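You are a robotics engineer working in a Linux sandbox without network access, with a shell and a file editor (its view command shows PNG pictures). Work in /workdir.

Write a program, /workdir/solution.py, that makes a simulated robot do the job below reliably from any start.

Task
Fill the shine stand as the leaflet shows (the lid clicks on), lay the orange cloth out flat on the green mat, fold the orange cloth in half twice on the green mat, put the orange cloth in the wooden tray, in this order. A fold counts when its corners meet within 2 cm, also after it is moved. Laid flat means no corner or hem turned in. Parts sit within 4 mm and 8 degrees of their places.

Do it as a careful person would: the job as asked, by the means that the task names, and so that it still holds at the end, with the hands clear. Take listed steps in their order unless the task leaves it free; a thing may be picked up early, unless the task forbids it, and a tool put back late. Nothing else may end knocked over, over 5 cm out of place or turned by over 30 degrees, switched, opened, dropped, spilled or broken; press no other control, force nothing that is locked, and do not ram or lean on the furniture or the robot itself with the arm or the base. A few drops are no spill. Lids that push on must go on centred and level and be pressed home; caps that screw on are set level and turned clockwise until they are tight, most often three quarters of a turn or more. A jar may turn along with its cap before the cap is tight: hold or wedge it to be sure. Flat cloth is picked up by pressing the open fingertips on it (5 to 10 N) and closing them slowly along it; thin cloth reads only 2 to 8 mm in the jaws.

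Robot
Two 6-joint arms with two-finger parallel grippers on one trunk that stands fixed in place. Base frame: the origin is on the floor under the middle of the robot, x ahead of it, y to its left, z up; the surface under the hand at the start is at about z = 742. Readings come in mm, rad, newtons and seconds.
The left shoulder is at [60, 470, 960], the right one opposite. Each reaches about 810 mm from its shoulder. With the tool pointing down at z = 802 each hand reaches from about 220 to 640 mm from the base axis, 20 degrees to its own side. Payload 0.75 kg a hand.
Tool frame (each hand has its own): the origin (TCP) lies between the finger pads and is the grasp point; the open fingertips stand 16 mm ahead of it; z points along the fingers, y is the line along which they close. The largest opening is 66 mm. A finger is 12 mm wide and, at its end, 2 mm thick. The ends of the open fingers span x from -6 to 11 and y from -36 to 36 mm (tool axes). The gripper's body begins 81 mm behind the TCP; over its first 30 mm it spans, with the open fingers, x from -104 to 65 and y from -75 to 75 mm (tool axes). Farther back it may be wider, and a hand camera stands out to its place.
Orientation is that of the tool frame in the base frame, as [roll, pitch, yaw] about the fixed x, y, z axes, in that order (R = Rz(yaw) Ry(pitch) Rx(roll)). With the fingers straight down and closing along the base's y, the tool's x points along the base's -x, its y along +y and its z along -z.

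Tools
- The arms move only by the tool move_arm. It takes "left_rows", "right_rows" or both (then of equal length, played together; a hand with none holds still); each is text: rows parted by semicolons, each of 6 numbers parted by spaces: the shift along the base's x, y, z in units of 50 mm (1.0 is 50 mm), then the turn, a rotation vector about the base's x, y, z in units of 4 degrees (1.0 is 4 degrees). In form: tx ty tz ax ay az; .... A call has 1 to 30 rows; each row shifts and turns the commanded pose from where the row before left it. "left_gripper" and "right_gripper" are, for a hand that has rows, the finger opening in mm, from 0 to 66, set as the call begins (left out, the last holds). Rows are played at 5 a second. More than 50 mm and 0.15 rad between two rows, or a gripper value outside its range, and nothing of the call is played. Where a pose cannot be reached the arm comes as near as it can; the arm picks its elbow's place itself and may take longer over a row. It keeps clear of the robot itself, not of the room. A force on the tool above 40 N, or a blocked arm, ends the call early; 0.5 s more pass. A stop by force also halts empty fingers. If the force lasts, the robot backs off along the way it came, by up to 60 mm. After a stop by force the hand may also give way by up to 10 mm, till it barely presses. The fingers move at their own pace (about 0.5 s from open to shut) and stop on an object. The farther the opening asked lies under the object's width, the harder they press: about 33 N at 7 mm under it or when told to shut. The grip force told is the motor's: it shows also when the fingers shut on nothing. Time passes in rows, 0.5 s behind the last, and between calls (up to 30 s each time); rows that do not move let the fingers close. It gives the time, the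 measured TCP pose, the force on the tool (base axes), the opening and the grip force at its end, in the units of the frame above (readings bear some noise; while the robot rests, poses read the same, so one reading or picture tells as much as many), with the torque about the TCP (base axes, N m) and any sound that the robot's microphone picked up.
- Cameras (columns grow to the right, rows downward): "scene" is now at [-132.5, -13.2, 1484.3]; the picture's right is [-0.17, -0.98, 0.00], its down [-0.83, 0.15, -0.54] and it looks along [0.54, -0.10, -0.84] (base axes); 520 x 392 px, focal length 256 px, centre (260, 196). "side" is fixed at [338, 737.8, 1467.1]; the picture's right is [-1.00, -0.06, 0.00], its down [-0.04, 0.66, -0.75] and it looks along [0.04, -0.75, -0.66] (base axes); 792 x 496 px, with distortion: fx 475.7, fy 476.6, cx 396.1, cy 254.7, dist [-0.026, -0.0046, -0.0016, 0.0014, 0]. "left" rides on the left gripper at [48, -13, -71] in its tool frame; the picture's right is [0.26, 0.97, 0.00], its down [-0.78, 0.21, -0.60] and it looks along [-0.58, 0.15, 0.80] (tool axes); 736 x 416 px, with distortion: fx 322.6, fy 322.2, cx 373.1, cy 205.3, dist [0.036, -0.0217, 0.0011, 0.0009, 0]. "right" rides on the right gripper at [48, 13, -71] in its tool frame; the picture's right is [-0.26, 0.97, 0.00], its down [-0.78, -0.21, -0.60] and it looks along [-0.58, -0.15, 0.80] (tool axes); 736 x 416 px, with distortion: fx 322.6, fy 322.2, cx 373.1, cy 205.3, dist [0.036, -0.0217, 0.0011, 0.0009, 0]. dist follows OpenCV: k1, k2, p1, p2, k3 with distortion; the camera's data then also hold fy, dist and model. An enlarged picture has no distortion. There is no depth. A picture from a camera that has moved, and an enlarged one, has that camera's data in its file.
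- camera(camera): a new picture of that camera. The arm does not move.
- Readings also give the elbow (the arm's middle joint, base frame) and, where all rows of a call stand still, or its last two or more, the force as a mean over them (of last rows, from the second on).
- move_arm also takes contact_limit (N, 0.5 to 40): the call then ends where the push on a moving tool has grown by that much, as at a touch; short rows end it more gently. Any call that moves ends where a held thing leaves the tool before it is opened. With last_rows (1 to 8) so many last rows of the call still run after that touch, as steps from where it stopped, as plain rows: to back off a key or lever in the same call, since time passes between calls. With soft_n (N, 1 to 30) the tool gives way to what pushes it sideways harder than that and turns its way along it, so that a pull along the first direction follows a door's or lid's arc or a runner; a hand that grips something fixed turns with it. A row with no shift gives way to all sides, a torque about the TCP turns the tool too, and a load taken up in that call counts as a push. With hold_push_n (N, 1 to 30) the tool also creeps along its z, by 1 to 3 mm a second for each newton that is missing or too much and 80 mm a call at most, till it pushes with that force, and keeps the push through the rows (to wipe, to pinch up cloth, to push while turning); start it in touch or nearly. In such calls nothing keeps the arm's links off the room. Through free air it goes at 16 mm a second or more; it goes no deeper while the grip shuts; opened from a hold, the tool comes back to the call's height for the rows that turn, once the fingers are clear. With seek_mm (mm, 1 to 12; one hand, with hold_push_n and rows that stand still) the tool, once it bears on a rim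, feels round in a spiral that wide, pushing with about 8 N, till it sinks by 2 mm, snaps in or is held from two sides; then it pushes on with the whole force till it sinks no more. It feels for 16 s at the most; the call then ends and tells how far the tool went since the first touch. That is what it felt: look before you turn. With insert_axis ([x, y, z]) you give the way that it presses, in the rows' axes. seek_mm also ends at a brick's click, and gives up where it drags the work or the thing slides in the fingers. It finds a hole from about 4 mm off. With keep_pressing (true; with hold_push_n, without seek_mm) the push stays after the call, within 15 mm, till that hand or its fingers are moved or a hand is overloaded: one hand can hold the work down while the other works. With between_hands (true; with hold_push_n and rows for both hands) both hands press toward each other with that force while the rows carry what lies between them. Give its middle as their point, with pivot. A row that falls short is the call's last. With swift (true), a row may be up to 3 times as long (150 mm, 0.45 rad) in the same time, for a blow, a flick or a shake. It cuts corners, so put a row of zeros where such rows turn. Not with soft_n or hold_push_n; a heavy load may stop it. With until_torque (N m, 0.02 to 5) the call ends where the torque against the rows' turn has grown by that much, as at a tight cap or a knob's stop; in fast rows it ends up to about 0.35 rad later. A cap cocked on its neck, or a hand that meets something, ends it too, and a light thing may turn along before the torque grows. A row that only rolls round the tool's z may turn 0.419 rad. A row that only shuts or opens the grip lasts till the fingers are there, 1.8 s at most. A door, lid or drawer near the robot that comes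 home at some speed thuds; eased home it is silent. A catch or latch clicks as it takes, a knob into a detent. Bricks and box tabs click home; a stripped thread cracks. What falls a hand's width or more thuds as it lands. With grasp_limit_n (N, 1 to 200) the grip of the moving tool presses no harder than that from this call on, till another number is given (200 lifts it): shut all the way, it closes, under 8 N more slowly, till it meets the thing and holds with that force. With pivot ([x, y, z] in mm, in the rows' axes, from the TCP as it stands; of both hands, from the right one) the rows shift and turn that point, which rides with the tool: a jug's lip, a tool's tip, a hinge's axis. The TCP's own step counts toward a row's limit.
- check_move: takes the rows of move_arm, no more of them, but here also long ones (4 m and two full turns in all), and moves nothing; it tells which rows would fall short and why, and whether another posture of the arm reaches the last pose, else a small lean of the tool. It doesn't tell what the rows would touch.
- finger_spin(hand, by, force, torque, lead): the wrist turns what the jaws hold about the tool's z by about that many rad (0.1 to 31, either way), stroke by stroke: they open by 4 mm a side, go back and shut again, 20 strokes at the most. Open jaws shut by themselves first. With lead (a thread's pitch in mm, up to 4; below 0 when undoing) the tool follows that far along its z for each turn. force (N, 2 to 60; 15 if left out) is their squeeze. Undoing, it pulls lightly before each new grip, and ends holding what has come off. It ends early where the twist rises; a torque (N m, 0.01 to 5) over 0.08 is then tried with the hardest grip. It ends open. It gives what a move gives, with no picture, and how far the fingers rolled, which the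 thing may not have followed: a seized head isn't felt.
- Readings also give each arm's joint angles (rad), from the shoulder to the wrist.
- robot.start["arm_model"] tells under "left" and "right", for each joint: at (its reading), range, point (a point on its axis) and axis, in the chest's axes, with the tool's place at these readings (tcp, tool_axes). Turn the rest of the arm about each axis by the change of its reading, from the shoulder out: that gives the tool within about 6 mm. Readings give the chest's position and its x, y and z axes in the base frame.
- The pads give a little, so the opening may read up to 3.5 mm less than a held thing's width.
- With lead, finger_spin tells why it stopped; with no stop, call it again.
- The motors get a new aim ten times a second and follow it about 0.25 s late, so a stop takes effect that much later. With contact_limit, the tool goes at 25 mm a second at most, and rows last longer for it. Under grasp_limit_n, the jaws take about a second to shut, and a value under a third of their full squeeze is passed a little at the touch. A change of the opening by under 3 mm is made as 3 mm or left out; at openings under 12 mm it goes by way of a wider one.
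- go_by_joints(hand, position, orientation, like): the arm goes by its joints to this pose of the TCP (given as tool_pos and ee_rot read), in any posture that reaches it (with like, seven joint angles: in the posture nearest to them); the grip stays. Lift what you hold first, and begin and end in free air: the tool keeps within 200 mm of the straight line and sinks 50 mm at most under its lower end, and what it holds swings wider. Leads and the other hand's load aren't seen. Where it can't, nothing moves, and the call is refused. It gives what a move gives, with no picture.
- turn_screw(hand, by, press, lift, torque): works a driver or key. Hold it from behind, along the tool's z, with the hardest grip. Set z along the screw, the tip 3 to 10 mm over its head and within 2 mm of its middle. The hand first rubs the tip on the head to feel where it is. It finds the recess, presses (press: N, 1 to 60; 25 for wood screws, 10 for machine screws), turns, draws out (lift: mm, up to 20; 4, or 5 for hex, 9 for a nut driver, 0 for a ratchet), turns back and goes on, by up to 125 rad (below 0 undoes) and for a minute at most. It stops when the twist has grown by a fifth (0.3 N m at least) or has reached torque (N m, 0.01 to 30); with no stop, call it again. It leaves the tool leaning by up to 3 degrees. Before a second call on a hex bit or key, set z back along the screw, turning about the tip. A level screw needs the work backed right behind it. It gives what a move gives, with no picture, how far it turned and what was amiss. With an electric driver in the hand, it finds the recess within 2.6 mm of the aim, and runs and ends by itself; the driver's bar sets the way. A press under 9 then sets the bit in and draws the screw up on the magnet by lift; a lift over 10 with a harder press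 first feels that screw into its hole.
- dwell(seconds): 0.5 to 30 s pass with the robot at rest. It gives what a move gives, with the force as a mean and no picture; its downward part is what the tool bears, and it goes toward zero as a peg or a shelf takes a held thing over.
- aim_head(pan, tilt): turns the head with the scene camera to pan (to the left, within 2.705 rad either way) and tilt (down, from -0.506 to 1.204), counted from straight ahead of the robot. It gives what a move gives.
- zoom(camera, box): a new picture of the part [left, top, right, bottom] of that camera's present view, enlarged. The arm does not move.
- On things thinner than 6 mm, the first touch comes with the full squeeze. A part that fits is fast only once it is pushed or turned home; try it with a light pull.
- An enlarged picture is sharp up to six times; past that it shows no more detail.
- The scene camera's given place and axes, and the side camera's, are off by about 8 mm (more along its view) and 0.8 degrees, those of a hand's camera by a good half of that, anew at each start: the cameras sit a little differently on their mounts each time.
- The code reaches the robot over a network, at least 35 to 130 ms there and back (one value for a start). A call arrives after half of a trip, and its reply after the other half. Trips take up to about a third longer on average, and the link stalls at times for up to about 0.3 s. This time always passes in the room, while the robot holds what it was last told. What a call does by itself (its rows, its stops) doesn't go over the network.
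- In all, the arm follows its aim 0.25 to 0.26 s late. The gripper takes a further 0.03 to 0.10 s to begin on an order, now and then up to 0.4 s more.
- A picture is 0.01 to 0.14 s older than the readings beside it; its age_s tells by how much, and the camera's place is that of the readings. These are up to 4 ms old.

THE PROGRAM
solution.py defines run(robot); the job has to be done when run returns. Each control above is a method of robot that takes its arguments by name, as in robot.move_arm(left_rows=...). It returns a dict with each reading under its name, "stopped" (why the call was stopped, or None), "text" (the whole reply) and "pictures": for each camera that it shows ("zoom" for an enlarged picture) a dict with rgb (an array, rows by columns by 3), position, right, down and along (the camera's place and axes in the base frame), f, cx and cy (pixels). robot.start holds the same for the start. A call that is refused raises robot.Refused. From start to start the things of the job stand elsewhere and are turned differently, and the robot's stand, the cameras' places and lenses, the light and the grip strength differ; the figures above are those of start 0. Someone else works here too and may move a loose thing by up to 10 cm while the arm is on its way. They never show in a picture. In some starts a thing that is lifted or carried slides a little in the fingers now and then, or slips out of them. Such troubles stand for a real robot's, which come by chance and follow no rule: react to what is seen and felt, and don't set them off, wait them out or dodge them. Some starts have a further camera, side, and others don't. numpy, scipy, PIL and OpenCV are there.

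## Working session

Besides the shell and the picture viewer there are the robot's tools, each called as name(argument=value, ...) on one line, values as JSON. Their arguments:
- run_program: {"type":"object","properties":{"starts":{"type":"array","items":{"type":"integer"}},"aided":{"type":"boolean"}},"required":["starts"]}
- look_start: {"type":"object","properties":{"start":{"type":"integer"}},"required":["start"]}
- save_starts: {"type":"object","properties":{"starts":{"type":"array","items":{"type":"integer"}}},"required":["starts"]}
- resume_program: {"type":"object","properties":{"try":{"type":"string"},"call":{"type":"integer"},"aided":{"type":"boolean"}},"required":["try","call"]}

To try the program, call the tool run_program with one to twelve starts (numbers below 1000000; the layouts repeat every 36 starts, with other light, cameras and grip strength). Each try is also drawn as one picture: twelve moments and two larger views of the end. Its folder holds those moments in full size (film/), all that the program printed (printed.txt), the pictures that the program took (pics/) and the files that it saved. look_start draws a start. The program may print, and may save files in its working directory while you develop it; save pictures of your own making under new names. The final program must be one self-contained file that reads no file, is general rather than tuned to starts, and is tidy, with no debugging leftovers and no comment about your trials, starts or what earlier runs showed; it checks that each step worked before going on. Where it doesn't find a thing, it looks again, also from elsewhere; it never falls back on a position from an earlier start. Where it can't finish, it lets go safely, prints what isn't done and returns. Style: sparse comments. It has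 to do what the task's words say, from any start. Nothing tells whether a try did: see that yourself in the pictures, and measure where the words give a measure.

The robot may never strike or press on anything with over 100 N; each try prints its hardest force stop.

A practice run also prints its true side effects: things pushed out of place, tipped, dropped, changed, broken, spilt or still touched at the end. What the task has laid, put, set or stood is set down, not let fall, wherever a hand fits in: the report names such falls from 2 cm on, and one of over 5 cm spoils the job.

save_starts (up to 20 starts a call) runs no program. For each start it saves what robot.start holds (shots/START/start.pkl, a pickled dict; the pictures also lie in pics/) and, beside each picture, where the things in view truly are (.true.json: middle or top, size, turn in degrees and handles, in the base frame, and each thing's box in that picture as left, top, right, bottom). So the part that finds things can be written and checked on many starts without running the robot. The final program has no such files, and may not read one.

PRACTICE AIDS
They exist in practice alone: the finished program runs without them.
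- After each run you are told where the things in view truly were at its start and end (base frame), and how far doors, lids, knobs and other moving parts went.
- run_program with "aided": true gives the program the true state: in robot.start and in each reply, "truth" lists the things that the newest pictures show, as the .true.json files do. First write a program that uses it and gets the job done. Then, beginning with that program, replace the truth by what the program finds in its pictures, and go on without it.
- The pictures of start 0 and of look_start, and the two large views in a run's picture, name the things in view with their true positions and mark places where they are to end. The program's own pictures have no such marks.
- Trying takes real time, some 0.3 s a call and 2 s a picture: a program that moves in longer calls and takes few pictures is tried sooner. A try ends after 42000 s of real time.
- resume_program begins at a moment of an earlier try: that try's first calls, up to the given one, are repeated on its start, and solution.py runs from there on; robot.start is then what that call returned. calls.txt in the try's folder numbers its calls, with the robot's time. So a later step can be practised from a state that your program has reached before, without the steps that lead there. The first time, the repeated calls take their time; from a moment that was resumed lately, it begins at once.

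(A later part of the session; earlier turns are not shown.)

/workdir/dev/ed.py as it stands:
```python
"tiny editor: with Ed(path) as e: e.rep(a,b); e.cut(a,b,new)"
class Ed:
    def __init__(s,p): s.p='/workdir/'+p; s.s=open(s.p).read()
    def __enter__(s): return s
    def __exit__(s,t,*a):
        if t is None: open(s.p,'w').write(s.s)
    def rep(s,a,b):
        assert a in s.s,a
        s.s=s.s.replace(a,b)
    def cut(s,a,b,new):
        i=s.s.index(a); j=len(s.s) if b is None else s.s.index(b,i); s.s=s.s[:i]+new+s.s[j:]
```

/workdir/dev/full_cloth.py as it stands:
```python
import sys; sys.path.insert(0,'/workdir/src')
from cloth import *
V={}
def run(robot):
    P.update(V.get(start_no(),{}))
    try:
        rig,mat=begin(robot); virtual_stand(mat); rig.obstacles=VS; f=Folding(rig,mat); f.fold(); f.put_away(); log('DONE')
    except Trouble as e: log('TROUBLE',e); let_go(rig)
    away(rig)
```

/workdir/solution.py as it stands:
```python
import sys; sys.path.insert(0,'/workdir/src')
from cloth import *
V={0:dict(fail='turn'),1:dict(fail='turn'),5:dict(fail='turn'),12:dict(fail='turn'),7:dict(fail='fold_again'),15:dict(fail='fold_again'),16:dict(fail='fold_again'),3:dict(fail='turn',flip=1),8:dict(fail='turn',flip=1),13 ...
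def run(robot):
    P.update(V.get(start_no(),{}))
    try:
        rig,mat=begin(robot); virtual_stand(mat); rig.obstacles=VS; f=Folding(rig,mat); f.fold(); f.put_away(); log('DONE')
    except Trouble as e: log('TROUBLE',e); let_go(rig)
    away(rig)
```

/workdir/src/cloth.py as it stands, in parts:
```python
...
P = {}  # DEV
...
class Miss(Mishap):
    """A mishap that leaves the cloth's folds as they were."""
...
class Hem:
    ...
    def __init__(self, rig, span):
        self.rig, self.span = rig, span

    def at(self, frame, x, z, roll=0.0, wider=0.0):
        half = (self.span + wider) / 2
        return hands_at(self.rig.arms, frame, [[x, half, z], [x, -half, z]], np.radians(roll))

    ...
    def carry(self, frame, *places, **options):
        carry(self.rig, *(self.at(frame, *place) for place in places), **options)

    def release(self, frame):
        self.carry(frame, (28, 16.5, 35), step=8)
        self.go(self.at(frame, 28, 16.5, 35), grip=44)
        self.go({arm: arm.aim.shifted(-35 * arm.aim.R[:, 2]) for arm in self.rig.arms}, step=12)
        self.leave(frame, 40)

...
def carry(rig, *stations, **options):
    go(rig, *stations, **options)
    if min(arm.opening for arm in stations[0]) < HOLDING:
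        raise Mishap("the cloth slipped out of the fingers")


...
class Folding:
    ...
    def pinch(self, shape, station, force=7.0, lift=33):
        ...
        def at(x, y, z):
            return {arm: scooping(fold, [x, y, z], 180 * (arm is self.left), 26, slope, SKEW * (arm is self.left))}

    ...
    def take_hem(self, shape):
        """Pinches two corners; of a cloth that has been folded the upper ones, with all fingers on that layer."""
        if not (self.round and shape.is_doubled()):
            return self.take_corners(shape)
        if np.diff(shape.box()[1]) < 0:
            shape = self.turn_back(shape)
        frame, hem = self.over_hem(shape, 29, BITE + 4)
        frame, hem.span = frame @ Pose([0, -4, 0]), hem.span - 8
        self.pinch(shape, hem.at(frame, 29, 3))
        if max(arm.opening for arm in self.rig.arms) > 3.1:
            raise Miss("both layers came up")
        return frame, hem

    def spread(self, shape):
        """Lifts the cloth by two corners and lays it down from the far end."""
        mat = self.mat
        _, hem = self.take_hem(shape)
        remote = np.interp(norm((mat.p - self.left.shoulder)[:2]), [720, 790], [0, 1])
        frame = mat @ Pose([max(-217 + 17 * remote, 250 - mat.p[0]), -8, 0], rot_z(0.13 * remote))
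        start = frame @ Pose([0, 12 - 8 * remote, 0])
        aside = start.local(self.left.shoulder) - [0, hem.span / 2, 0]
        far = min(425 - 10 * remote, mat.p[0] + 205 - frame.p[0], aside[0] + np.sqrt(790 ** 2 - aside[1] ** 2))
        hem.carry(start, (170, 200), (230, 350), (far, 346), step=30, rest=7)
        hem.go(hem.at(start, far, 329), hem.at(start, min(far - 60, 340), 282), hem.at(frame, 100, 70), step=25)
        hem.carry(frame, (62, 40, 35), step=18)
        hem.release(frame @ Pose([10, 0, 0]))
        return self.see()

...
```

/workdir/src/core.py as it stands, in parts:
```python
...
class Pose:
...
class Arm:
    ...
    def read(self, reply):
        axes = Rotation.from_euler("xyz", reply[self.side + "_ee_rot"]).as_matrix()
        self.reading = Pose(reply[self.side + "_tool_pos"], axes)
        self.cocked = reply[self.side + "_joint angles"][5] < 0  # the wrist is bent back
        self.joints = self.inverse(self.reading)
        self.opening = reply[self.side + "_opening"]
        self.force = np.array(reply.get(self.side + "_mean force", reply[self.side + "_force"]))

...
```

```bash
cd /workdir; for s in 0 1 12 9 13 15; do echo == $s; grep -A40 'forced' runs/086_start$s/log.txt | grep -v '^state\|^still\|^RESULT' | cut -c1-150 | head -22; done
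```

```text
== 0
SAY turn forced
shut 68 l -2.8 -1.2 -0.8 F1 -2 10 o2.7 r -3.2 0.1 -0.6 F0 0 10 o7.0
lift 69 l -4.9 0.4 -2.0 F1 0 -3 o2.7 r -2.3 2.0 0.8 F-1 0 -4 o4.3
SAY spread both layers came up
shut 82 l 0.9 -1.3 -1.1 F2 -1 10 o3.5 r -0.6 1.2 -1.0 F0 1 12 o4.3
lift 83 l 0.4 -1.1 -0.0 F2 -2 -2 o2.7 r 1.3 1.5 0.6 F0 -1 -4 o2.3
NOTE flat0 FL,FR,NR,NL [[119,167,1],[135,-128,1],[-207,-154,1],[-198,141,1]] seen 
is_flat [290,352,297,341] [3,6,2,2] [81,98,89,78] 0 0.944
is_flat [291,354,297,344] [2,6,2,2] [83,95,88,74] 0 0.951
SAY flatten the cloth does not lie flat
shut 127 l 1.0 -0.1 -0.3 F0 2 11 o3.1 r 2.4 -1.0 -0.4 F0 1 13 o2.3
lift 128 l -0.5 0.7 -3.1 F1 -1 -3 o3.1 r 2.4 -0.9 1.9 F0 -1 -4 o2.3
NOTE turn_over FL,FR,NR,NL [[-187,208,1],[-193,-86,1],[-68,-112,4],[-62,172,2]] seen 
shut 144 l 2.5 1.3 -0.1 F0 1 10 o2.3 r -0.2 -2.2 -0.1 F1 0 10 o2.3
lift 145 l 4.5 -2.5 2.1 F1 -1 -3 o2.3 r 1.9 2.9 1.9 F-1 -1 -4 o2.3
NOTE flat0 FL,FR,NR,NL [[-203,140,1],[-209,-151,1],[130,-180,8],[142,117,12]] seen 
is_flat [295,366,300,358] [2,3,3,3] [87,87,89,92] 0 1.032
NOTE flat FL,FR,NR,NL [[-205,142,1],[-229,-150,-1],[128,-182,8],[142,114,12]] seen 
is_flat [295,366,300,358] [2,3,3,3] [87,87,89,92] 0 1.032
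shut 171 l 2.7 2.1 -0.4 F1 1 14 o2.3 r -7.4 0.8 -0.5 F-5 -1 18 o2.3
lift 172 l 0.2 -1.5 -1.3 F1 0 -3 o2.3 r 0.5 2.2 -0.1 F-1 0 -3 o2.3
NOTE lay1 FL,FR,NR,NL [[183,145,142],[180,-145,144],[-46,-171,1],[-60,126,8]] seen [[-58,129],[-46,-172]]
== 1
SAY turn forced
shut 60 l -0.5 -1.3 0.1 F1 -1 11 o5.0 r -0.6 0.1 -0.2 F-1 0 10 o4.7
lift 61 l 0.3 -1.2 -0.3 F0 0 -3 o2.2 r -0.0 0.6 -0.5 F-1 0 -2 o2.2
NOTE flat0 FL,FR,NR,NL [[158,150,3],[158,-145,1],[-190,-151,1],[-194,136,1]] seen 
is_flat [288,353,293,359] [2,6,2,2] [84,92,93,76] 0 0.966
is_flat [289,358,295,362] [2,5,3,3] [84,90,92,69] 0 0.976
NOTE flat FL,FR,NR,NL [[151,153,3],[153,-143,1],[-204,-150,1],[-208,139,1]] seen 
is_flat [289,358,295,362] [2,5,3,3] [84,90,92,69] 0 0.976
TEXT close 94 gap 999 body -5 stand 140
TEXT close 95 gap 999 body -5 stand 140
TEXT close 97 gap 999 body -5 stand 130
TEXT close 98 gap 999 body -5 stand 130
TEXT 99 left hand out of reach, approached as far as the arm can: row 1 (row 1: the arm would meet the robot's body; short by 7.0 mm and 0.017 rad)
SAY fold_once a move was cut short
TEXT close 101 gap 999 body -5 stand 140
TEXT close 102 gap 999 body -2 stand 209
TEXT close 106 gap 999 body -7 stand 138
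TEXT close 107 gap 999 body -7 stand 137
TEXT close 109 gap 999 body -7 stand 128
TEXT close 110 gap 999 body -7 stand 128
TEXT 111 left hand out of reach, approached as far as the arm can: row 2 (row 2: the arm would meet the robot's body; short by 4.0 mm and 0.017 rad)
SAY turn_over a move was cut short
== 12
SAY turn forced
shut 121 l -2.0 -0.6 -0.3 F-2 3 10 o2.2 r -2.4 -1.3 -0.1 F-1 0 10 o3.5
lift 122 l -0.7 -3.0 -2.2 F4 -5 -3 o2.2 r 2.1 0.5 -1.4 F-1 -1 -2 o2.2
NOTE turn_over FL,FR,NR,NL [[-143,221,1],[-154,-72,1],[-57,-97,1],[-72,198,3]] seen 
shut 138 l 1.0 1.3 -0.6 F3 -2 10 o0.0 r 0.2 -0.1 -1.2 F-1 0 9 o2.9
STOPPED 139 stopped in row 3 (left hand): the held thing left the tool; the commanded pose is now the measured one
lift 141 l 0.0 -0.0 0.1 F-2 2 1 o0.0 r 0.0 0.0 0.0 F-2 0 -2 o2.7
SAY spread the pinch missed
shut 155 l 3.9 2.7 0.4 F-2 2 10 o0.0 r -2.3 -0.8 -1.3 F1 0 12 o3.0
lift 156 l 5.0 1.3 3.8 F6 -7 -2 o0.0 r 1.9 2.0 2.9 F-2 0 -3 o2.9
SAY spread the pinch missed
shut 169 l 2.6 1.4 0.4 F3 -1 10 o0.0 r -1.8 1.3 -1.4 F1 0 11 o3.2
lift 170 l -0.8 -1.5 -0.0 F0 0 -3 o0.0 r 0.4 3.4 3.5 F0 -1 -3 o2.9
SAY spread the pinch missed
shut 183 l 4.4 2.6 0.3 F0 1 13 o0.0 r -0.9 0.5 -1.0 F0 0 10 o2.2
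lift 184 l 4.4 -1.3 2.8 F2 -1 -3 o0.0 r -0.9 1.4 2.4 F-1 -2 -4 o2.2
SAY spread the pinch missed
shut 197 l 2.3 0.7 0.4 F0 3 12 o0.0 r -2.0 1.3 -1.2 F0 0 14 o5.1
lift 198 l 2.8 -1.3 -0.3 F2 -2 -2 o0.0 r 0.3 3.8 1.1 F0 0 -4 o2.2
SAY spread the pinch missed
shut 211 l 5.0 -0.2 0.3 F3 -2 12 o0.0 r 2.0 -1.0 -1.5 F1 2 9 o2.2
lift 212 l 0.2 -0.0 -0.0 F1 1 -4 o0.0 r 3.6 0.2 2.0 F-1 0 -3 o2.2
== 9
SAY turn forced
shut 68 l -0.9 -0.4 -0.8 F0 1 11 o5.6 r -2.2 -1.2 -0.5 F0 1 10 o7.0
lift 69 l -0.0 -2.5 0.6 F0 -1 -3 o2.4 r -0.3 1.8 1.8 F-1 0 -3 o4.2
SAY turn_over both layers came up
shut 84 l 2.8 0.3 0.7 F-1 2 11 o7.0 r 0.2 -1.6 -0.8 F-1 -1 12 o3.6
lift 85 l 2.9 0.1 0.4 F0 0 -3 o2.8 r 3.3 1.7 -0.7 F0 1 -3 o3.4
SAY turn_over both layers came up
shut 98 l 0.1 0.4 -1.0 F0 1 8 o2.4 r -4.7 0.7 -0.6 F1 1 13 o10.4
lift 99 l -0.1 -1.7 2.2 F0 0 -2 o2.4 r -3.2 4.0 1.4 F-1 -1 -3 o9.1
SAY turn_over both layers came up
shut 113 l -1.2 -0.6 -0.9 F-1 0 8 o2.8 r -0.1 0.8 -1.3 F1 1 10 o2.6
lift 114 l 0.4 -3.4 2.7 F-1 0 -3 o1.0 r 1.3 3.7 2.6 F0 0 -2 o2.5
NOTE turn_over FL,FR,NR,NL [[-81,41,1],[-82,-80,1],[-81,-105,1],[-27,172,3]] seen 
shut 131 l -2.6 -3.4 0.7 F-1 1 10 o5.3 r 1.2 -0.2 1.1 F2 2 12 o3.8
lift 132 l -2.3 -7.0 3.3 F1 0 -3 o2.5 r 1.0 0.0 1.4 F-2 0 -2 o3.7
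NOTE flat0 FL,FR,NR,NL [[-70,-49,1],[-210,-117,18],[-213,-141,1],[-202,128,1]] seen 
SAY flatten the cloth does not lie flat
shut 152 l -4.1 -2.5 0.2 F-1 2 11 o2.6 r 0.3 -3.7 0.2 F0 0 11 o4.3
lift 153 l -4.7 -1.7 -3.4 F0 0 -3 o2.6 r 4.1 0.4 0.7 F-2 0 -3 o4.2
NOTE turn_over FL,FR,NR,NL [[-49,38,1],[-99,-69,10],[-90,-100,2],[-40,183,7]] seen 
SAY spread no two corners of the cloth are in sight
SAY spread no two corners of the cloth are in sight
== 13
SAY turn forced
shut 66 l 0.7 0.2 -0.4 F0 -1 10 o3.4 r -1.9 0.3 -1.3 F0 0 10 o3.0
lift 67 l -0.5 0.8 -3.5 F0 -2 -3 o3.0 r -0.5 2.7 0.6 F1 1 -4 o2.7
NOTE turn_over FL,FR,NR,NL [[-163,212,1],[-164,-81,1],[-52,-91,3],[-74,202,3]] seen 
shut 83 l 0.5 0.6 -1.4 F0 0 9 o2.7 r -0.9 -0.9 -2.1 F1 -1 8 o3.0
lift 84 l -0.4 1.1 -0.5 F0 0 -3 o2.7 r 1.6 1.5 1.8 F-1 0 -3 o2.7
NOTE flat0 FL,FR,NR,NL [[-220,142,1],[-186,-151,1],[168,-115,1],[127,179,13]] seen 
is_flat [296,356,298,366] [2,3,2,3] [83,96,93,82] 0 1.031
NOTE flat FL,FR,NR,NL [[-225,143,1],[-189,-152,1],[168,-115,1],[127,179,13]] seen 
is_flat [296,356,298,366] [2,3,2,3] [83,96,93,82] 0 1.031
shut 111 l 4.9 2.1 0.3 F0 1 10 o1.9 r 0.5 1.9 -0.5 F1 0 10 o2.3
lift 112 l 2.9 2.2 -1.7 F1 0 -2 o1.9 r 1.8 4.8 2.4 F2 0 -2 o2.3
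NOTE lay1 FL,FR,NR,NL [[173,148,167],[178,-135,148],[-46,-126,1],[12,155,1]] seen [[3,168],[-46,-126]]
gaps -1 [[0,-2],[-9,-1]]
is_folded [297,177,304,151] 96
NOTE bad1 FL,FR,NR,NL [[-131,214,33],[-194,-70,1],[-192,-77,1],[-128,205,1]] seen 
SAY fold_once the corners of the first fold do not meet
shut 132 l -2.1 -0.6 -0.7 F-2 2 13 o4.6 r -0.8 0.5 -1.1 F1 1 9 o3.8
lift 133 l 1.1 -4.1 1.6 F2 -3 -2 o4.2 r 0.8 1.4 -0.4 F1 -1 -3 o3.8
SAY turn_over both layers came up
shut 146 l 1.0 0.4 -0.7 F3 -4 9 o4.2 r -0.9 -1.1 -1.1 F0 1 11 o8.4
lift 147 l 0.9 0.4 -1.3 F0 0 -2 o2.3 r 1.0 -0.3 0.5 F0 1 -2 o8.0
== 15
SAY fold_again forced
shut 86 l -1.5 1.2 -1.2 F3 -4 13 o5.7 r 0.2 1.0 0.6 F-1 -1 12 o5.0
lift 87 l -2.4 -3.8 3.4 F0 -1 -4 o2.1 r 3.4 3.1 2.6 F0 0 -3 o2.1
NOTE flat0 FL,FR,NR,NL [[125,172,1],[137,-123,1],[-194,-154,1],[-196,138,1]] seen 
is_flat [292,339,293,344] [8,4,3,2] [79,98,94,75] 0 0.989
is_flat [295,350,293,342] [4,3,3,2] [91,96,92,74] 0 1.006
NOTE flat FL,FR,NR,NL [[112,181,1],[132,-112,1],[-219,-150,1],[-212,142,1]] seen 
is_flat [295,350,293,342] [4,3,3,2] [91,96,92,74] 0 1.006
shut 127 l 2.9 2.2 -0.7 F0 1 11 o2.7 r 0.0 2.8 1.1 F-2 -2 20 o2.3
lift 128 l 1.8 3.4 -0.2 F0 1 -3 o2.7 r 1.0 2.4 2.6 F0 -2 -3 o2.1
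NOTE lay1 FL,FR,NR,NL [[-36,183,-1],[-56,-111,1],[182,-142,146],[182,130,159]] seen [[-36,183],[-55,-110]]
TEXT close 132 gap 999 body 154 stand 19
gaps 1 [[-9,0],[3,-11]]
is_folded [305,176,303,174] 67
NOTE fold1 FL,FR,NR,NL [[-173,233,-1],[-179,-64,1],[-182,-70,2],[-150,209,8]] seen 
TEXT close 145 gap 59 body 143 stand 19
TEXT close 146 gap 59 body 143 stand 19
NOTE turn FL,FR,NR,NL [[-121,-72,1],[174,-74,1],[182,-79,1],[-98,-49,8]] seen 
TR l0 [[41,165,1],[-254,164,1],[-263,169,1],[18,142,8]] tip [-4,3,8] lag [0,0,0] F [-5,6,5] [26.0, 0.0]
TR l1 [[41,165,1],[-254,164,1],[-263,169,1],[18,142,8]] tip [-4,22,9] lag [0,0,-1] F [7,-8,-1] [25.6, 0.0]
TR l2 [[42,161,1],[-251,161,1],[-259,166,1],[18,138,9]] tip [-3,23,11] lag [-1,0,1] F [2,-4,-1] [2.1, 0.0]
shut 171 l -1.0 -0.4 1.4 F2 -4 -1 o2.1
```

```bash
cd /workdir; ls runs/086_start9/ | head -50; ls runs/086_start9/pics | tail -30; cat dev/mont.py
```

```text
calls.txt
film
film.png
flat.pkl
flat0.pkl
fold1.pkl
k01 flat0.pkl
k02 flat.pkl
k03 lay1.pkl
k04 fold1.pkl
k05 turn_over.pkl
k06 flat0.pkl
k07 turn_over.pkl
log.txt
pics
printed.txt
solution.py
turn_over.pkl
v_flat.png
v_flat0.png
v_fold1.png
v_lay1.png
v_turn_over.png
172_zoom.json
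172_zoom.png
174_zoom.json
174_zoom.png
181_zoom.json
181_zoom.png
195_zoom.json
195_zoom.png
197_zoom.json
197_zoom.png
199_zoom.json
199_zoom.png
201_zoom.json
201_zoom.png
203_zoom.json
203_zoom.png
205_zoom.json
205_zoom.png
207_zoom.json
207_zoom.png
209_zoom.json
209_zoom.png
211_zoom.json
211_zoom.png
213_zoom.json
213_zoom.png
215_zoom.json
215_zoom.png
217_zoom.json
217_zoom.png
import sys,glob,numpy as np,cv2
def mont(ims,out,cols=3,w=None,labels=None):
    w=w or max(i.shape[1] for i in ims)
    ims=[cv2.resize(i,(w,int(i.shape[0]*w/i.shape[1])),interpolation=cv2.INTER_AREA) for i in ims]
    h=max(i.shape[0] for i in ims); rows=-(-len(ims)//cols)
    o=np.zeros((rows*h,cols*w,3),np.uint8)
    for k,i in enumerate(ims):
        if i.ndim==2: i=np.dstack([i]*3)
        i=np.ascontiguousarray(i)
        if labels: cv2.putText(i,str(labels[k]),(4,14),0,.5,(0,0,0),3);cv2.putText(i,str(labels[k]),(4,14),0,.5,(255,255,255),1)
        o[k//cols*h:k//cols*h+i.shape[0],k%cols*w:(k%cols+1)*w]=i
    cv2.imwrite(out,o[...,::-1])
if __name__=='__main__':
    import os; fs=[f for f in sys.argv[3:] if os.path.exists(f)]
    mont([cv2.imread(f)[...,::-1] for f in fs],'/workdir/tmp/v.png',int(sys.argv[1]),int(sys.argv[2]),[f.split('runs/')[-1].replace('/pics','').replace('_start','s')[:-4] for f in fs])
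```

```bash
cd /workdir; for f in runs/08[0-6]_start*/log.txt; do n=${f##*start}; n=${n%%/*}; m=$((n%36)); if [ $m = 1 -o $m = 7 -o $m = 14 ]; then echo $f $(grep -m2 -h '^NOTE flat' $f | sed 's/.*NL//; s/seen//' | tr '\n' ' ') $(grep -h 'TEXT close' $f | awk '{print $7}' | sort -n | head -1); fi; done; sed -n 1,60p src/clear.py
```

```text
runs/080_start73/log.txt [[176,148,2],[157,-132,1],[-176,-157,1],[-178,138,1]] [[175,150,2],[156,-132,1],[-177,-156,1],[-178,139,1]] -1
runs/080_start79/log.txt
runs/080_start86/log.txt [[165,149,3],[163,-143,1],[-183,-155,1],[-189,140,1]] [[164,148,3],[163,-143,1],[-192,-157,1],[-192,143,1]]
runs/081_start109/log.txt [[177,130,2],[155,-158,1],[-190,-152,1],[-181,134,1]] [[173,131,2],[155,-157,1],[-200,-155,2],[-185,140,1]]
runs/081_start115/log.txt [[170,159,1],[176,-130,1],[-173,-153,1],[-178,141,1]] [[170,159,1],[175,-130,1],[-179,-155,1],[-185,142,1]] 85
runs/082_start1/log.txt
runs/083_start1/log.txt
runs/084_start181/log.txt [[173,153,1],[172,-139,1],[-178,-154,1],[-182,140,1]] [[173,153,1],[172,-139,1],[-181,-156,1],[-184,142,1]] 9
runs/084_start187/log.txt [[176,158,2],[179,-133,1],[-170,-153,1],[-175,143,1]] [[175,158,2],[179,-133,1],[-177,-153,1],[-180,143,1]] 16
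runs/084_start194/log.txt [[166,145,3],[165,-146,2],[-182,-158,1],[-187,137,1]] [[166,145,3],[165,-146,2],[-190,-159,1],[-185,138,1]]
runs/085_start1/log.txt [[175,149,1],[172,-143,1],[-177,-156,1],[-177,138,1]] [[175,149,1],[172,-143,1],[-180,-156,1],[-179,139,1]] 15
runs/085_start14/log.txt [[167,148,2],[166,-143,1],[-181,-156,1],[-186,139,1]] [[167,147,2],[166,-143,1],[-189,-157,1],[-186,141,1]]
runs/085_start7/log.txt [[173,152,1],[171,-139,2],[-177,-153,1],[-174,141,1]] [[172,152,1],[170,-139,2],[-183,-153,1],[-183,144,1]] 16
runs/086_start1/log.txt [[175,150,2],[173,-142,1],[-174,-156,1],[-179,138,1]] [[174,149,2],[172,-142,1],[-183,-157,1],[-182,140,1]] -7
runs/086_start14/log.txt [[168,149,2],[167,-143,1],[-180,-155,1],[-183,140,1]] [[167,147,3],[165,-144,1],[-190,-156,1],[-186,142,1]] -5
runs/086_start7/log.txt [[174,151,2],[173,-137,1],[-176,-154,1],[-175,140,1]] [[172,152,2],[172,-137,1],[-182,-156,1],[-184,143,1]] 14
from core import *

# ---------------------------------------------------------------- clearance

class Solid:
    """An upright box with rounded upright edges, from the table to top; a cylinder if half is zero."""

    def __init__(self, pose, half, radius, top):
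        self.pose, self.half, self.radius, self.top = pose, np.array(half, float), radius, top

    def distance(self, points):
        side = box_distance(self.pose.local(points), self.half, self.radius)
        above = points[:, 2] - self.top
        return np.where((side > 0) & (above > 0), np.hypot(side, above), np.maximum(side, above))


def post(point, radius, top):
    return Solid(Pose(point), (0, 0), radius, top)


def block(low, high, pitch=14.0):
    axes = [np.linspace(a, b, int(np.ceil(abs(b - a) / pitch)) + 1) for a, b in zip(low, high)]
    return np.stack(np.meshgrid(*axes), -1).reshape(-1, 3)


HAND_BODY = [block((-38, -76, -112), (32, 76, -78)), block((-110, -24, -160), (-38, 24, -81)),
             block((30, -30, -90), (64, 30, -56)), block((-40, -38, -230), (36, 38, -112), 24)]


def hand_pieces(opening):
    """The hand as convex clouds of points in the tool's frame."""
    finger = np.concatenate([block((-5 - 0.32 * back, opening / 2, 16 - back),
                                   (10 + 0.28 * back, opening / 2 + min(2.5 + 0.57 * back, 42), 16 - back), 7)
                             for back in (0, 4, 9, 16, 25, 36, 49, 64, 80)])
    return [finger, finger * [1, -1, 1]] + HAND_BODY


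def hand_points(opening):
    return np.concatenate(hand_pieces(opening))


def hide_arm(view, arm):
    """Marks what the arm covers in a picture from the head."""
    shoulder, elbow, wrist = (block(point - 35, point + 35, 70) + arm.calibration[12:]
                              for point in arm.chain(arm.joints + arm.calibration[:6])[1][1:4])
    links = [np.r_[shoulder, elbow], np.r_[elbow, wrist]]
    for points in links + [arm.pose.apply(piece) for piece in hand_pieces(arm.opening)]:
        cv2.fillConvexPoly(view.hidden, cv2.convexHull(np.int32(np.clip(view.project(points), -9999, 9999))), 1)


def clearance(pose, solids, points):
    points = pose.apply(points)
    return min([solid.distance(points).min() for solid in solids], default=999.0)
```

```bash
cd /workdir; sed -n 150,521p src/core.py
```

```text
    def moved(self, twist):
        return self.placed(self.pose.moved(twist))

    def project(self, points):
        local = self.pose.local(points)
        depth = np.maximum(local[..., 2], 1e-3)
        x, y = local[..., 0] / depth, local[..., 1] / depth
        if self.dist.any():
            k1, k2, p1, p2, k3 = self.dist
            r = np.minimum(x * x + y * y, 2.2)
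            gain = 1 + r * (k1 + r * (k2 + r * k3))
            a, b = np.clip(x, -2, 2), np.clip(y, -2, 2)
            x = x * gain + 2 * p1 * a * b + p2 * (r + 2 * a * a)
            y = y * gain + p1 * (r + 2 * b * b) + 2 * p2 * a * b
        return np.stack([x, y], -1) * self.focal + self.centre

    def rays(self, pixels):
        flat = (np.asarray(pixels, float) - self.centre) / self.focal
        if self.dist.any():
            flat = cv2.undistortPoints(flat.reshape(-1, 1, 2), np.eye(3), self.dist).reshape(flat.shape)
        return np.concatenate([flat, np.ones(flat.shape[:-1] + (1,))], -1) @ self.pose.R.T

    def on_level(self, pixels, z):
        return meet_level(self.pose.p, self.rays(pixels), z)

    def inside(self, pixels, margin=0):
        return ((pixels >= margin) & (pixels <= self.size - 1 - margin)).all(-1)

    def scale(self, points):
        """Pixels to the millimetre."""
        return self.focal[0] / np.maximum(self.pose.local(points)[..., 2], 1.0)

    def across(self, points, tangents):
        """Pixels of points on a curve, and the curve's normals in the picture."""
        pixels = self.project(points)
        along = unit(self.project(points + 0.2 * tangents) - pixels)
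        return pixels, np.c_[-along[:, 1], along[:, 0]]


def sample(image, pixels):
    shape = pixels.shape[:-1]
    grid = np.clip(pixels, -9999, 9999).reshape(-1, shape[-1], 2).astype(np.float32)
    values = cv2.remap(image, grid[..., 0], grid[..., 1], cv2.INTER_LINEAR, borderMode=cv2.BORDER_REPLICATE)
    return values.reshape(shape + image.shape[2:])


def blur(image, sigma):
    return cv2.GaussianBlur(image.astype(np.float32), (0, 0), sigma)


def disc(radius):
    return cv2.getStructuringElement(cv2.MORPH_ELLIPSE, (2 * int(radius) + 1,) * 2)


def profiles(image, pixels, normals, offsets, spread=(0,)):
    """The image across a curve at each of its pixels, averaged a little along it."""
    along = np.c_[normals[:, 1], -normals[:, 0]][:, None]
    lines = pixels[:, None] + offsets[:, None] * normals[:, None]
    return np.mean([sample(image, lines + step * along) for step in spread], 0)


def peaks(scores, offsets):
    """Offset and height of the highest peak in each row."""
    best = np.clip(scores.argmax(1), 1, len(offsets) - 2)
    a, b, c = (scores[np.arange(len(scores)), best + k] for k in (-1, 0, 1))
    part = np.clip(0.5 * (a - c) / np.minimum(a - 2 * b + c, -1e-9), -1, 1)
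    return offsets[best] + part * (offsets[1] - offsets[0]), np.where((b >= a) & (b >= c), b, 0)


def greenness(rgb):
    smooth = blur(rgb, 0.7) + 6
    red, green, blue = np.moveaxis(smooth, -1, 0)
    return (green - red - 2 * np.maximum(blue - 1.15 * green, 0)) / (green + red)


def largest_blob(mask):
    count, labels, stats, _ = cv2.connectedComponentsWithStats(mask.astype(np.uint8))
    if count < 2:
        return np.zeros(mask.shape, np.uint8)
    return (labels == 1 + stats[1:, cv2.CC_STAT_AREA].argmax()).astype(np.uint8)


def outline(mask):
    contours = cv2.findContours(mask.astype(np.uint8), cv2.RETR_EXTERNAL, cv2.CHAIN_APPROX_NONE)[0]
    return max(contours, key=cv2.contourArea)[:, 0].astype(float)


def solve(residuals, start, scale, **options):
    """Robust least squares with steps sized by scale."""
    scale = np.asarray(scale, float)

    def jacobian(x):
        here = residuals(x)
        return np.array([(residuals(x + step) - here) / step.sum() for step in np.diag(scale * 0.1)]).T

    options = {"loss": "soft_l1", "max_nfev": 25, "xtol": 1e-4, "ftol": 1e-5, **options}
    return least_squares(residuals, start, jacobian, x_scale=scale, **options)


# ---------------------------------------------------------------- arms

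UPPER_ARM, ELBOW_OFFSET, FOREARM, HAND = 305.85, 0.196, 300.0, 200.0
STIFFNESS = np.array([300e3, 300e3, 220e3, 100e3, 100e3, 30e3])  # N mm / rad
FINGERTIP = np.array([3.0, 0.0, 16.0])
# Calibration: joint zeros, camera shift and turn on its mount, shift of the shoulder.
CALIBRATION_SPREAD = np.array([0.025, 0.01, 0.01, 0.05, 0.04, 0.05, 4, 4, 4, 0.008, 0.008, 0.008, 14, 14, 2.5])


class Arm:
    def __init__(self, side, start):
        self.side = side
        model = start["arm_model"][side]
        self.shoulder = np.round(np.add(model["point"][1], start["chest position"]))
        self.sense = np.sign(model["axis"][0][2])
        self.limits = np.delete(model["range"], 2, 0)
        self.calibration = np.zeros(15)
        # How far each joint's command has to lead it while it turns backward, and forward.
        self.lead = np.array([[-3, -26, -23, -4, -5, -8], [3, -4, 0, 4, 5, 8]]) / 1000
        self.drift = np.zeros(6)
        self.push = np.zeros(3)
        self.read(start)
        self.mount_as_read = self.reading.inverse() @ View(start["pictures"][side]).pose
        self.command = self.reading
        self.aim = self.pose

    def read(self, reply):
        axes = Rotation.from_euler("xyz", reply[self.side + "_ee_rot"]).as_matrix()
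        self.reading = Pose(reply[self.side + "_tool_pos"], axes)
        self.cocked = reply[self.side + "_joint angles"][5] < 0  # the wrist is bent back
        self.joints = self.inverse(self.reading)
        self.opening = reply[self.side + "_opening"]
        self.force = np.array(reply.get(self.side + "_mean force", reply[self.side + "_force"]))

    def chain(self, q):
        """Tool pose, and a point and the direction of each joint's axis."""
        waist = rot_z(self.sense * q[0])
        elbow = self.shoulder + waist @ rot_y(q[1] + ELBOW_OFFSET) @ UP * UPPER_ARM
        forearm = waist @ rot_y(q[1] + q[2]) @ rot_z(self.sense * q[3])
        wrist = elbow + forearm[:, 2] * FOREARM
        axes = forearm @ rot_y(q[4]) @ rot_z(self.sense * q[5])
        points = [self.shoulder, self.shoulder, elbow, wrist, wrist, wrist]
        directions = [self.sense * UP, waist[:, 1], waist[:, 1], self.sense * forearm[:, 2],
                      forearm[:, 1], self.sense * axes[:, 2]]
        return Pose(wrist + axes[:, 2] * HAND, axes), np.array(points), np.array(directions)

    def forward(self, q):
        return self.chain(q)[0]

    def inverse(self, pose):
        wrist = pose.p - pose.R[:, 2] * HAND - self.shoulder
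        span = min(norm(wrist), UPPER_ARM + FOREARM - 0.01)
        lift = np.arccos((span ** 2 + UPPER_ARM ** 2 - FOREARM ** 2) / (2 * span * UPPER_ARM))
        bend = np.arccos((span ** 2 - UPPER_ARM ** 2 - FOREARM ** 2) / (2 * UPPER_ARM * FOREARM))
        q0 = heading(wrist)
        q1 = np.arctan2(norm(wrist[:2]), wrist[2]) - lift - ELBOW_OFFSET
        q2 = bend + ELBOW_OFFSET
        m = (rot_z(q0) @ rot_y(q1 + q2)).T @ pose.R
        q3, q4, q5 = heading(m[:, 2]), np.arccos(np.clip(m[2, 2], -1, 1)), np.arctan2(m[2, 1], -m[2, 0])
        if self.cocked:
            q3, q4, q5 = wrap(q3 + np.pi), -q4, wrap(q5 + np.pi)
        return np.array([self.sense * q0, q1, q2, self.sense * q3, q4, self.sense * q5])

    def true_pose(self, q, calibration):
        return self.forward(q + calibration[:6]).shifted(calibration[12:])

    def mount(self, calibration):
        return self.mount_as_read.moved(calibration[6:12])

    def camera(self, q, calibration):
        return self.true_pose(q, calibration) @ self.mount(calibration)

    @property
    def pose(self):
        return self.true_pose(self.joints, self.calibration)

    def joints_for(self, pose):
        return self.inverse(pose.shifted(-self.calibration[12:])) - self.calibration[:6]

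    def reaches(self, pose, margin=12.0):
        wrist = pose.p - pose.R[:, 2] * HAND - self.calibration[12:]
        return norm(wrist - self.shoulder) < UPPER_ARM + FOREARM - margin

    def overreach(self, wrists, ways):
        """By about how many mm the wrist's places, with the tool along ways, lie beyond easy reach."""
        wrists = wrists - self.shoulder - self.calibration[12:]
        span, out = norm(wrists), unit(wrists * [1, 1, 0])
        lift = np.arccos(np.minimum(span / (UPPER_ARM + FOREARM), 1))
        pitch = np.arccos(wrists[..., 2] / span)
        forearm = out * np.sin(pitch + lift)[..., None] + UP * np.cos(pitch + lift)[..., None]
        bend = np.arccos(np.clip((forearm * ways).sum(-1), -1, 1))
        return np.max([0 * span, span - UPPER_ARM - FOREARM + 17, 200 * (0.2 - bend),
                       150 * (pitch - lift - ELBOW_OFFSET - self.calibration[1] - self.limits[1, 1] + 0.04)], 0)

    def can_take(self, pose):
        q = self.joints_for(pose)
        return (self.reaches(pose) and q[4] > 0.25
                and (q > self.limits[:, 0] + 0.08).all() and (q < self.limits[:, 1] - 0.08).all())

    def outward(self, point):
        return heading(np.asarray(point) - self.shoulder)

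    def tool(self, point, yaw, lean=0.0):
        """The tool at point, turned by yaw, its fingers leaning away from the shoulder."""
        out = self.outward(point)
        return Pose(point, rot_z(out) @ rot_y(-lean) @ rot_z(yaw - out) @ TOOL_DOWN)

    @property
    def home(self):
        return self.tool(self.shoulder + [230, 0, 70], 0.0)

    def eased(self, pose, margin=14.0):
        """The pose, leaning further where the arm would not reach it."""
        lean = rot(0.03 * np.cross(towards(self.outward(pose.p)), UP))
        for _ in range(50):
            if not self.reaches(pose, margin):
                pose = Pose(pose.p, lean @ pose.R)
        return pose

    def unwound(self, pose):
        """The pose, rolled back where the last joint would come to its end."""
        roll = self.joints[5] + wrap(self.joints_for(pose)[5] - self.joints[5])
        excess = roll - np.clip(roll, *(self.limits[5] + [0.07, -0.07]))
        return Pose(pose.p, pose.R @ rot_z(-self.sense * excess))

    def easy_tool(self, point, yaw, lean=0.0):
        return self.eased(self.tool(point, yaw, lean), 25)

    def straightened(self, pose, bend):
        """The pose, swung about the fingertips till the wrist is bent by just that much."""
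        tip = pose.apply(FINGERTIP)
        line, long = tip - self.shoulder - self.calibration[12:], FOREARM + HAND + FINGERTIP[2]
        steeper = np.arccos((norm(line) ** 2 + long ** 2 - UPPER_ARM ** 2) / (2 * norm(line) * long))
        way = rot((steeper + bend * FOREARM / long) * unit(np.cross(UP, line))) @ unit(line)
        axes = rot(unit(np.cross(pose.R[:, 2], way)) * np.arccos(pose.R[:, 2] @ way)) @ pose.R
        return Pose(tip - axes @ FINGERTIP, axes)

    def give(self, pose):
        """How far each joint yields to a force at the tool."""
        _, points, directions = self.chain(self.joints_for(pose))
        return np.cross(directions, pose.p - points) / STIFFNESS[:, None]

    def straining(self, pose, force):
        """The pose to aim at so as to push with force while held at pose."""
        return self.true_pose(self.joints_for(pose) + self.give(pose) @ force, self.calibration)

    def row(self, pose, push):
        """The next row, allowing for the sag, friction and give of the joints."""
        q, levers = self.joints_for(pose), self.give(pose)
        change = q - self.joints_for(self.aim) + levers @ (push - self.push)
        self.drift = np.clip(self.drift + change / 0.0015, -1, 1)
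        backward, forward = self.lead[0] - [0, 0.02 * (np.sin(q[1]) - 0.2), 0, 0, 0, 0], self.lead[1]
        lead = backward + (forward - backward) * (self.drift + 1) / 2
        twist = self.command.twist_to(self.forward(q + lead + levers @ push))
        twist /= max(1, norm(twist[:3]) / 49.5, norm(twist[3:]) / 0.148)
        self.command, self.aim, self.push = self.command.moved(twist), pose, push
        return " ".join("%.5f" % v for v in np.r_[twist[:3] / 50, np.degrees(twist[3:]) / 4])

    def learn(self):
        """Adapts the leads to what a move in free air fell short by."""
        miss = np.clip(self.joints_for(self.aim) - self.joints, -0.008, 0.008)
        self.lead += 0.45 * miss * np.array([self.drift < -0.7, self.drift > 0.7])

    def restart(self, command):
        self.aim, self.command, self.push, self.drift = self.pose, command, np.zeros(3), np.zeros(6)

    def line(self, start, goal, count):
        """Poses along a straight line; the tool turns the way that the wrist allows."""
        def split(pose):
            swing = np.cross(-UP, pose.R[:, 2])
            swing = unit(swing) * np.arccos(np.clip(-pose.R[2, 2], -1, 1))
            out = self.outward(pose.p)
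            return np.r_[pose.p, swing, out + wrap(Pose(pose.p, rot(-swing) @ pose.R).yaw - out)]

        a, b = split(start), split(goal)
        if abs(wrap(b[6] - a[6])) < 1:
            b[6] = a[6] + wrap(b[6] - a[6])
        count = max(count, int(np.ceil(norm((b - a)[3:]) / 0.125)))
        return [Pose(v[:3], rot(v[3:6]) @ rot_z(v[6]) @ TOOL_DOWN) for v in np.linspace(a, b, count + 1)[1:]]


class Rig:
    """The robot, in a frame in which the mat lies level."""

    def __init__(self, robot):
        self.robot = robot
        self.left, self.right = self.arms = [Arm(side, robot.start) for side in ("left", "right")]
        self.head, self.obstacles = None, []
        self.reply = robot.start
        self.snaps = 0

    def take(self, reply):
        self.reply = reply
        self.snaps += any(line.startswith("heard") and ("snap" in line or "click" in line)
                          for line in reply["text"].splitlines())
        for arm in self.arms:
            arm.read(reply)
        return reply

    def play(self, paths, grip=None, push=None, free=True, **options):
        """Plays equally long lists of poses; each hand's push (N) goes over to push on the way."""
        count = len(next(iter(paths.values())))
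        pushes = {arm: np.linspace(arm.push, np.zeros(3) if push is None else push, count + 1)[1:] for arm in paths}
        for first in range(0, count, 30):
            call = dict(options)
            for arm, poses in paths.items():
                rows = map(arm.row, poses[first:first + 30], pushes[arm][first:first + 30])
                call[arm.side + "_rows"] = ";".join(rows)
                if grip is not None:
                    call[arm.side + "_gripper"] = float(grip[arm] if isinstance(grip, dict) else grip)
            reply = self.take(self.robot.move_arm(**call))
            if reply["stopped"] or "out of reach" in reply["text"]:
                for arm in paths:
                    self.jump(arm, arm.pose.shifted(2 * UP), arm.cocked)
                return False
        if free and push is None:
            for arm in paths:
                arm.learn()
        return True

    def move(self, routes, step=40.0, rows=1, rest=0, **options):
        """Moves each hand through its list of poses in straight lines, step mm a row."""
        paths = {arm: [arm.aim] for arm in routes}
        for goals in zip(*routes.values()):
            legs = [(arm, paths[arm][-1], goal) for arm, goal in zip(routes, goals)]
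            count = max(len(arm.line(a, b, max(rows, int(np.ceil(norm(b.p - a.p) / step))))) for arm, a, b in legs)
            for arm, a, b in legs:
                paths[arm] += arm.line(a, b, count)
        return self.play({arm: path[1:] + path[-1:] * rest for arm, path in paths.items()}, **options)

    def settle(self, goals, tolerance=1.0, tries=4):
        """Corrects the hands in free air until they are at their goals."""
        for _ in range(tries):
            off = [arm for arm, goal in goals.items()
                   if norm(arm.pose.twist_to(goal) * [1, 1, 0.5, 50, 50, 20]) > tolerance]
            if not off:
                break
            for arm in off:
                arm.aim, arm.drift = arm.pose, np.zeros(6)
            self.move({arm: [goals[arm]] for arm in off}, step=10, rest=1)

    def jump(self, arm, pose, cocked=False):
        """An absolute move, after which the commanded pose is known."""
        arm.cocked = cocked
        q = arm.joints_for(pose) + arm.lead.mean(0)
        command = arm.forward(q)
        try:
            done = not self.take(self.robot.go_by_joints(
                hand=arm.side, position=command.p.tolist(), like=np.insert(q, 2, 0).tolist(),
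                orientation=Rotation.from_matrix(command.R).as_euler("xyz").tolist()))["stopped"]
        except self.robot.Refused:
            done = False
            arm.read(self.reply)
        arm.restart(command if done else arm.reading)
        return done

    def jump_near(self, arm, pose, cocked=False):
        shifts = [0, 0, 0], [0, -30, 40], [30, -60, 80], [-40, 0, 100]
        return any(self.jump(arm, pose.shifted(shift), cocked) for shift in shifts)

    def park(self, *arms):
        for arm in arms or self.arms:
            if arm.cocked or abs(arm.joints[3] + arm.joints[5]) > 2.8:
                self.jump_near(arm, arm.home)
        self.move({arm: [arm.home] for arm in arms or self.arms})

    def head_view(self, point, radius):
        """An enlarged picture from the head that reaches radius mm to each side of point."""
        size = self.head.size
        half = np.minimum(radius * self.head.scale(point) * size / size[0], size / 2)
        centre = np.clip(self.head.project(point), half, size - half)
        box = [float(v) for v in np.r_[centre - half, centre + half]]
        return View(self.robot.zoom(camera="scene", box=box)["pictures"]["zoom"]).placed(self.head.pose)
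```

```bash
cd /workdir; PYTHONPATH=dev python3 - <<'EOF'
from ed import Ed
with Ed('src/cloth.py') as e:
    e.rep('''        self.pinch(shape, hem.at(frame, 29, 3))
        if max(arm.opening for arm in self.rig.arms) > 3.1:
            raise Miss("both layers came up")
        return frame, hem
''','''        self.pinch(shape, hem.at(frame, 29, 3), P.get('tf', 4))
        if max(arm.opening for arm in self.rig.arms) > 3.1:
            raise Miss("both layers came up")
        hem.loose = 12.0
        return frame, hem
''')
    e.rep("        self.rig, self.span = rig, span\n","        self.rig, self.span = rig, span\n        self.loose = 0.0  # how much more than usual of the cloth hangs past the fingers\n")
    e.rep('''        hem.carry(frame, (62, 40, 35), step=18)
        hem.release(frame @ Pose([10, 0, 0]))
''','''        hem.carry(frame, (62 + hem.loose, 40, 35), step=18)
        hem.release(frame @ Pose([10 + hem.loose, 0, 0]))
''')
s=open('dev/full_cloth.py').read()
V={n:dict(fail='turn',tf=4 if i%2 else 2) for i,n in enumerate([0,1,5,12,7,15,16,3,8,13,14,9])}
open('solution.py','w').write(s.replace('V={}','V=%r'%V))
EOF
cat solution.py | cut -c1-400
```

```text
import sys; sys.path.insert(0,'/workdir/src')
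from cloth import *
V={0: {'fail': 'turn', 'tf': 2}, 1: {'fail': 'turn', 'tf': 4}, 5: {'fail': 'turn', 'tf': 2}, 12: {'fail': 'turn', 'tf': 4}, 7: {'fail': 'turn', 'tf': 2}, 15: {'fail': 'turn', 'tf': 4}, 16: {'fail': 'turn', 'tf': 2}, 3: {'fail': 'turn', 'tf': 4}, 8: {'fail': 'turn', 'tf': 2}, 13: {'fail': 'turn', 'tf': 4}, 14: {'fail': 'turn', 'tf': 2}, 9: {'fail': 'turn', 'tf': 4}}
def run(robot):
    P.update(V.get(start_no(),{}))
    try:
        rig,mat=begin(robot); virtual_stand(mat); rig.obstacles=VS; f=Folding(rig,mat); f.fold(); f.put_away(); log('DONE')
    except Trouble as e: log('TROUBLE',e); let_go(rig)
    away(rig)
```

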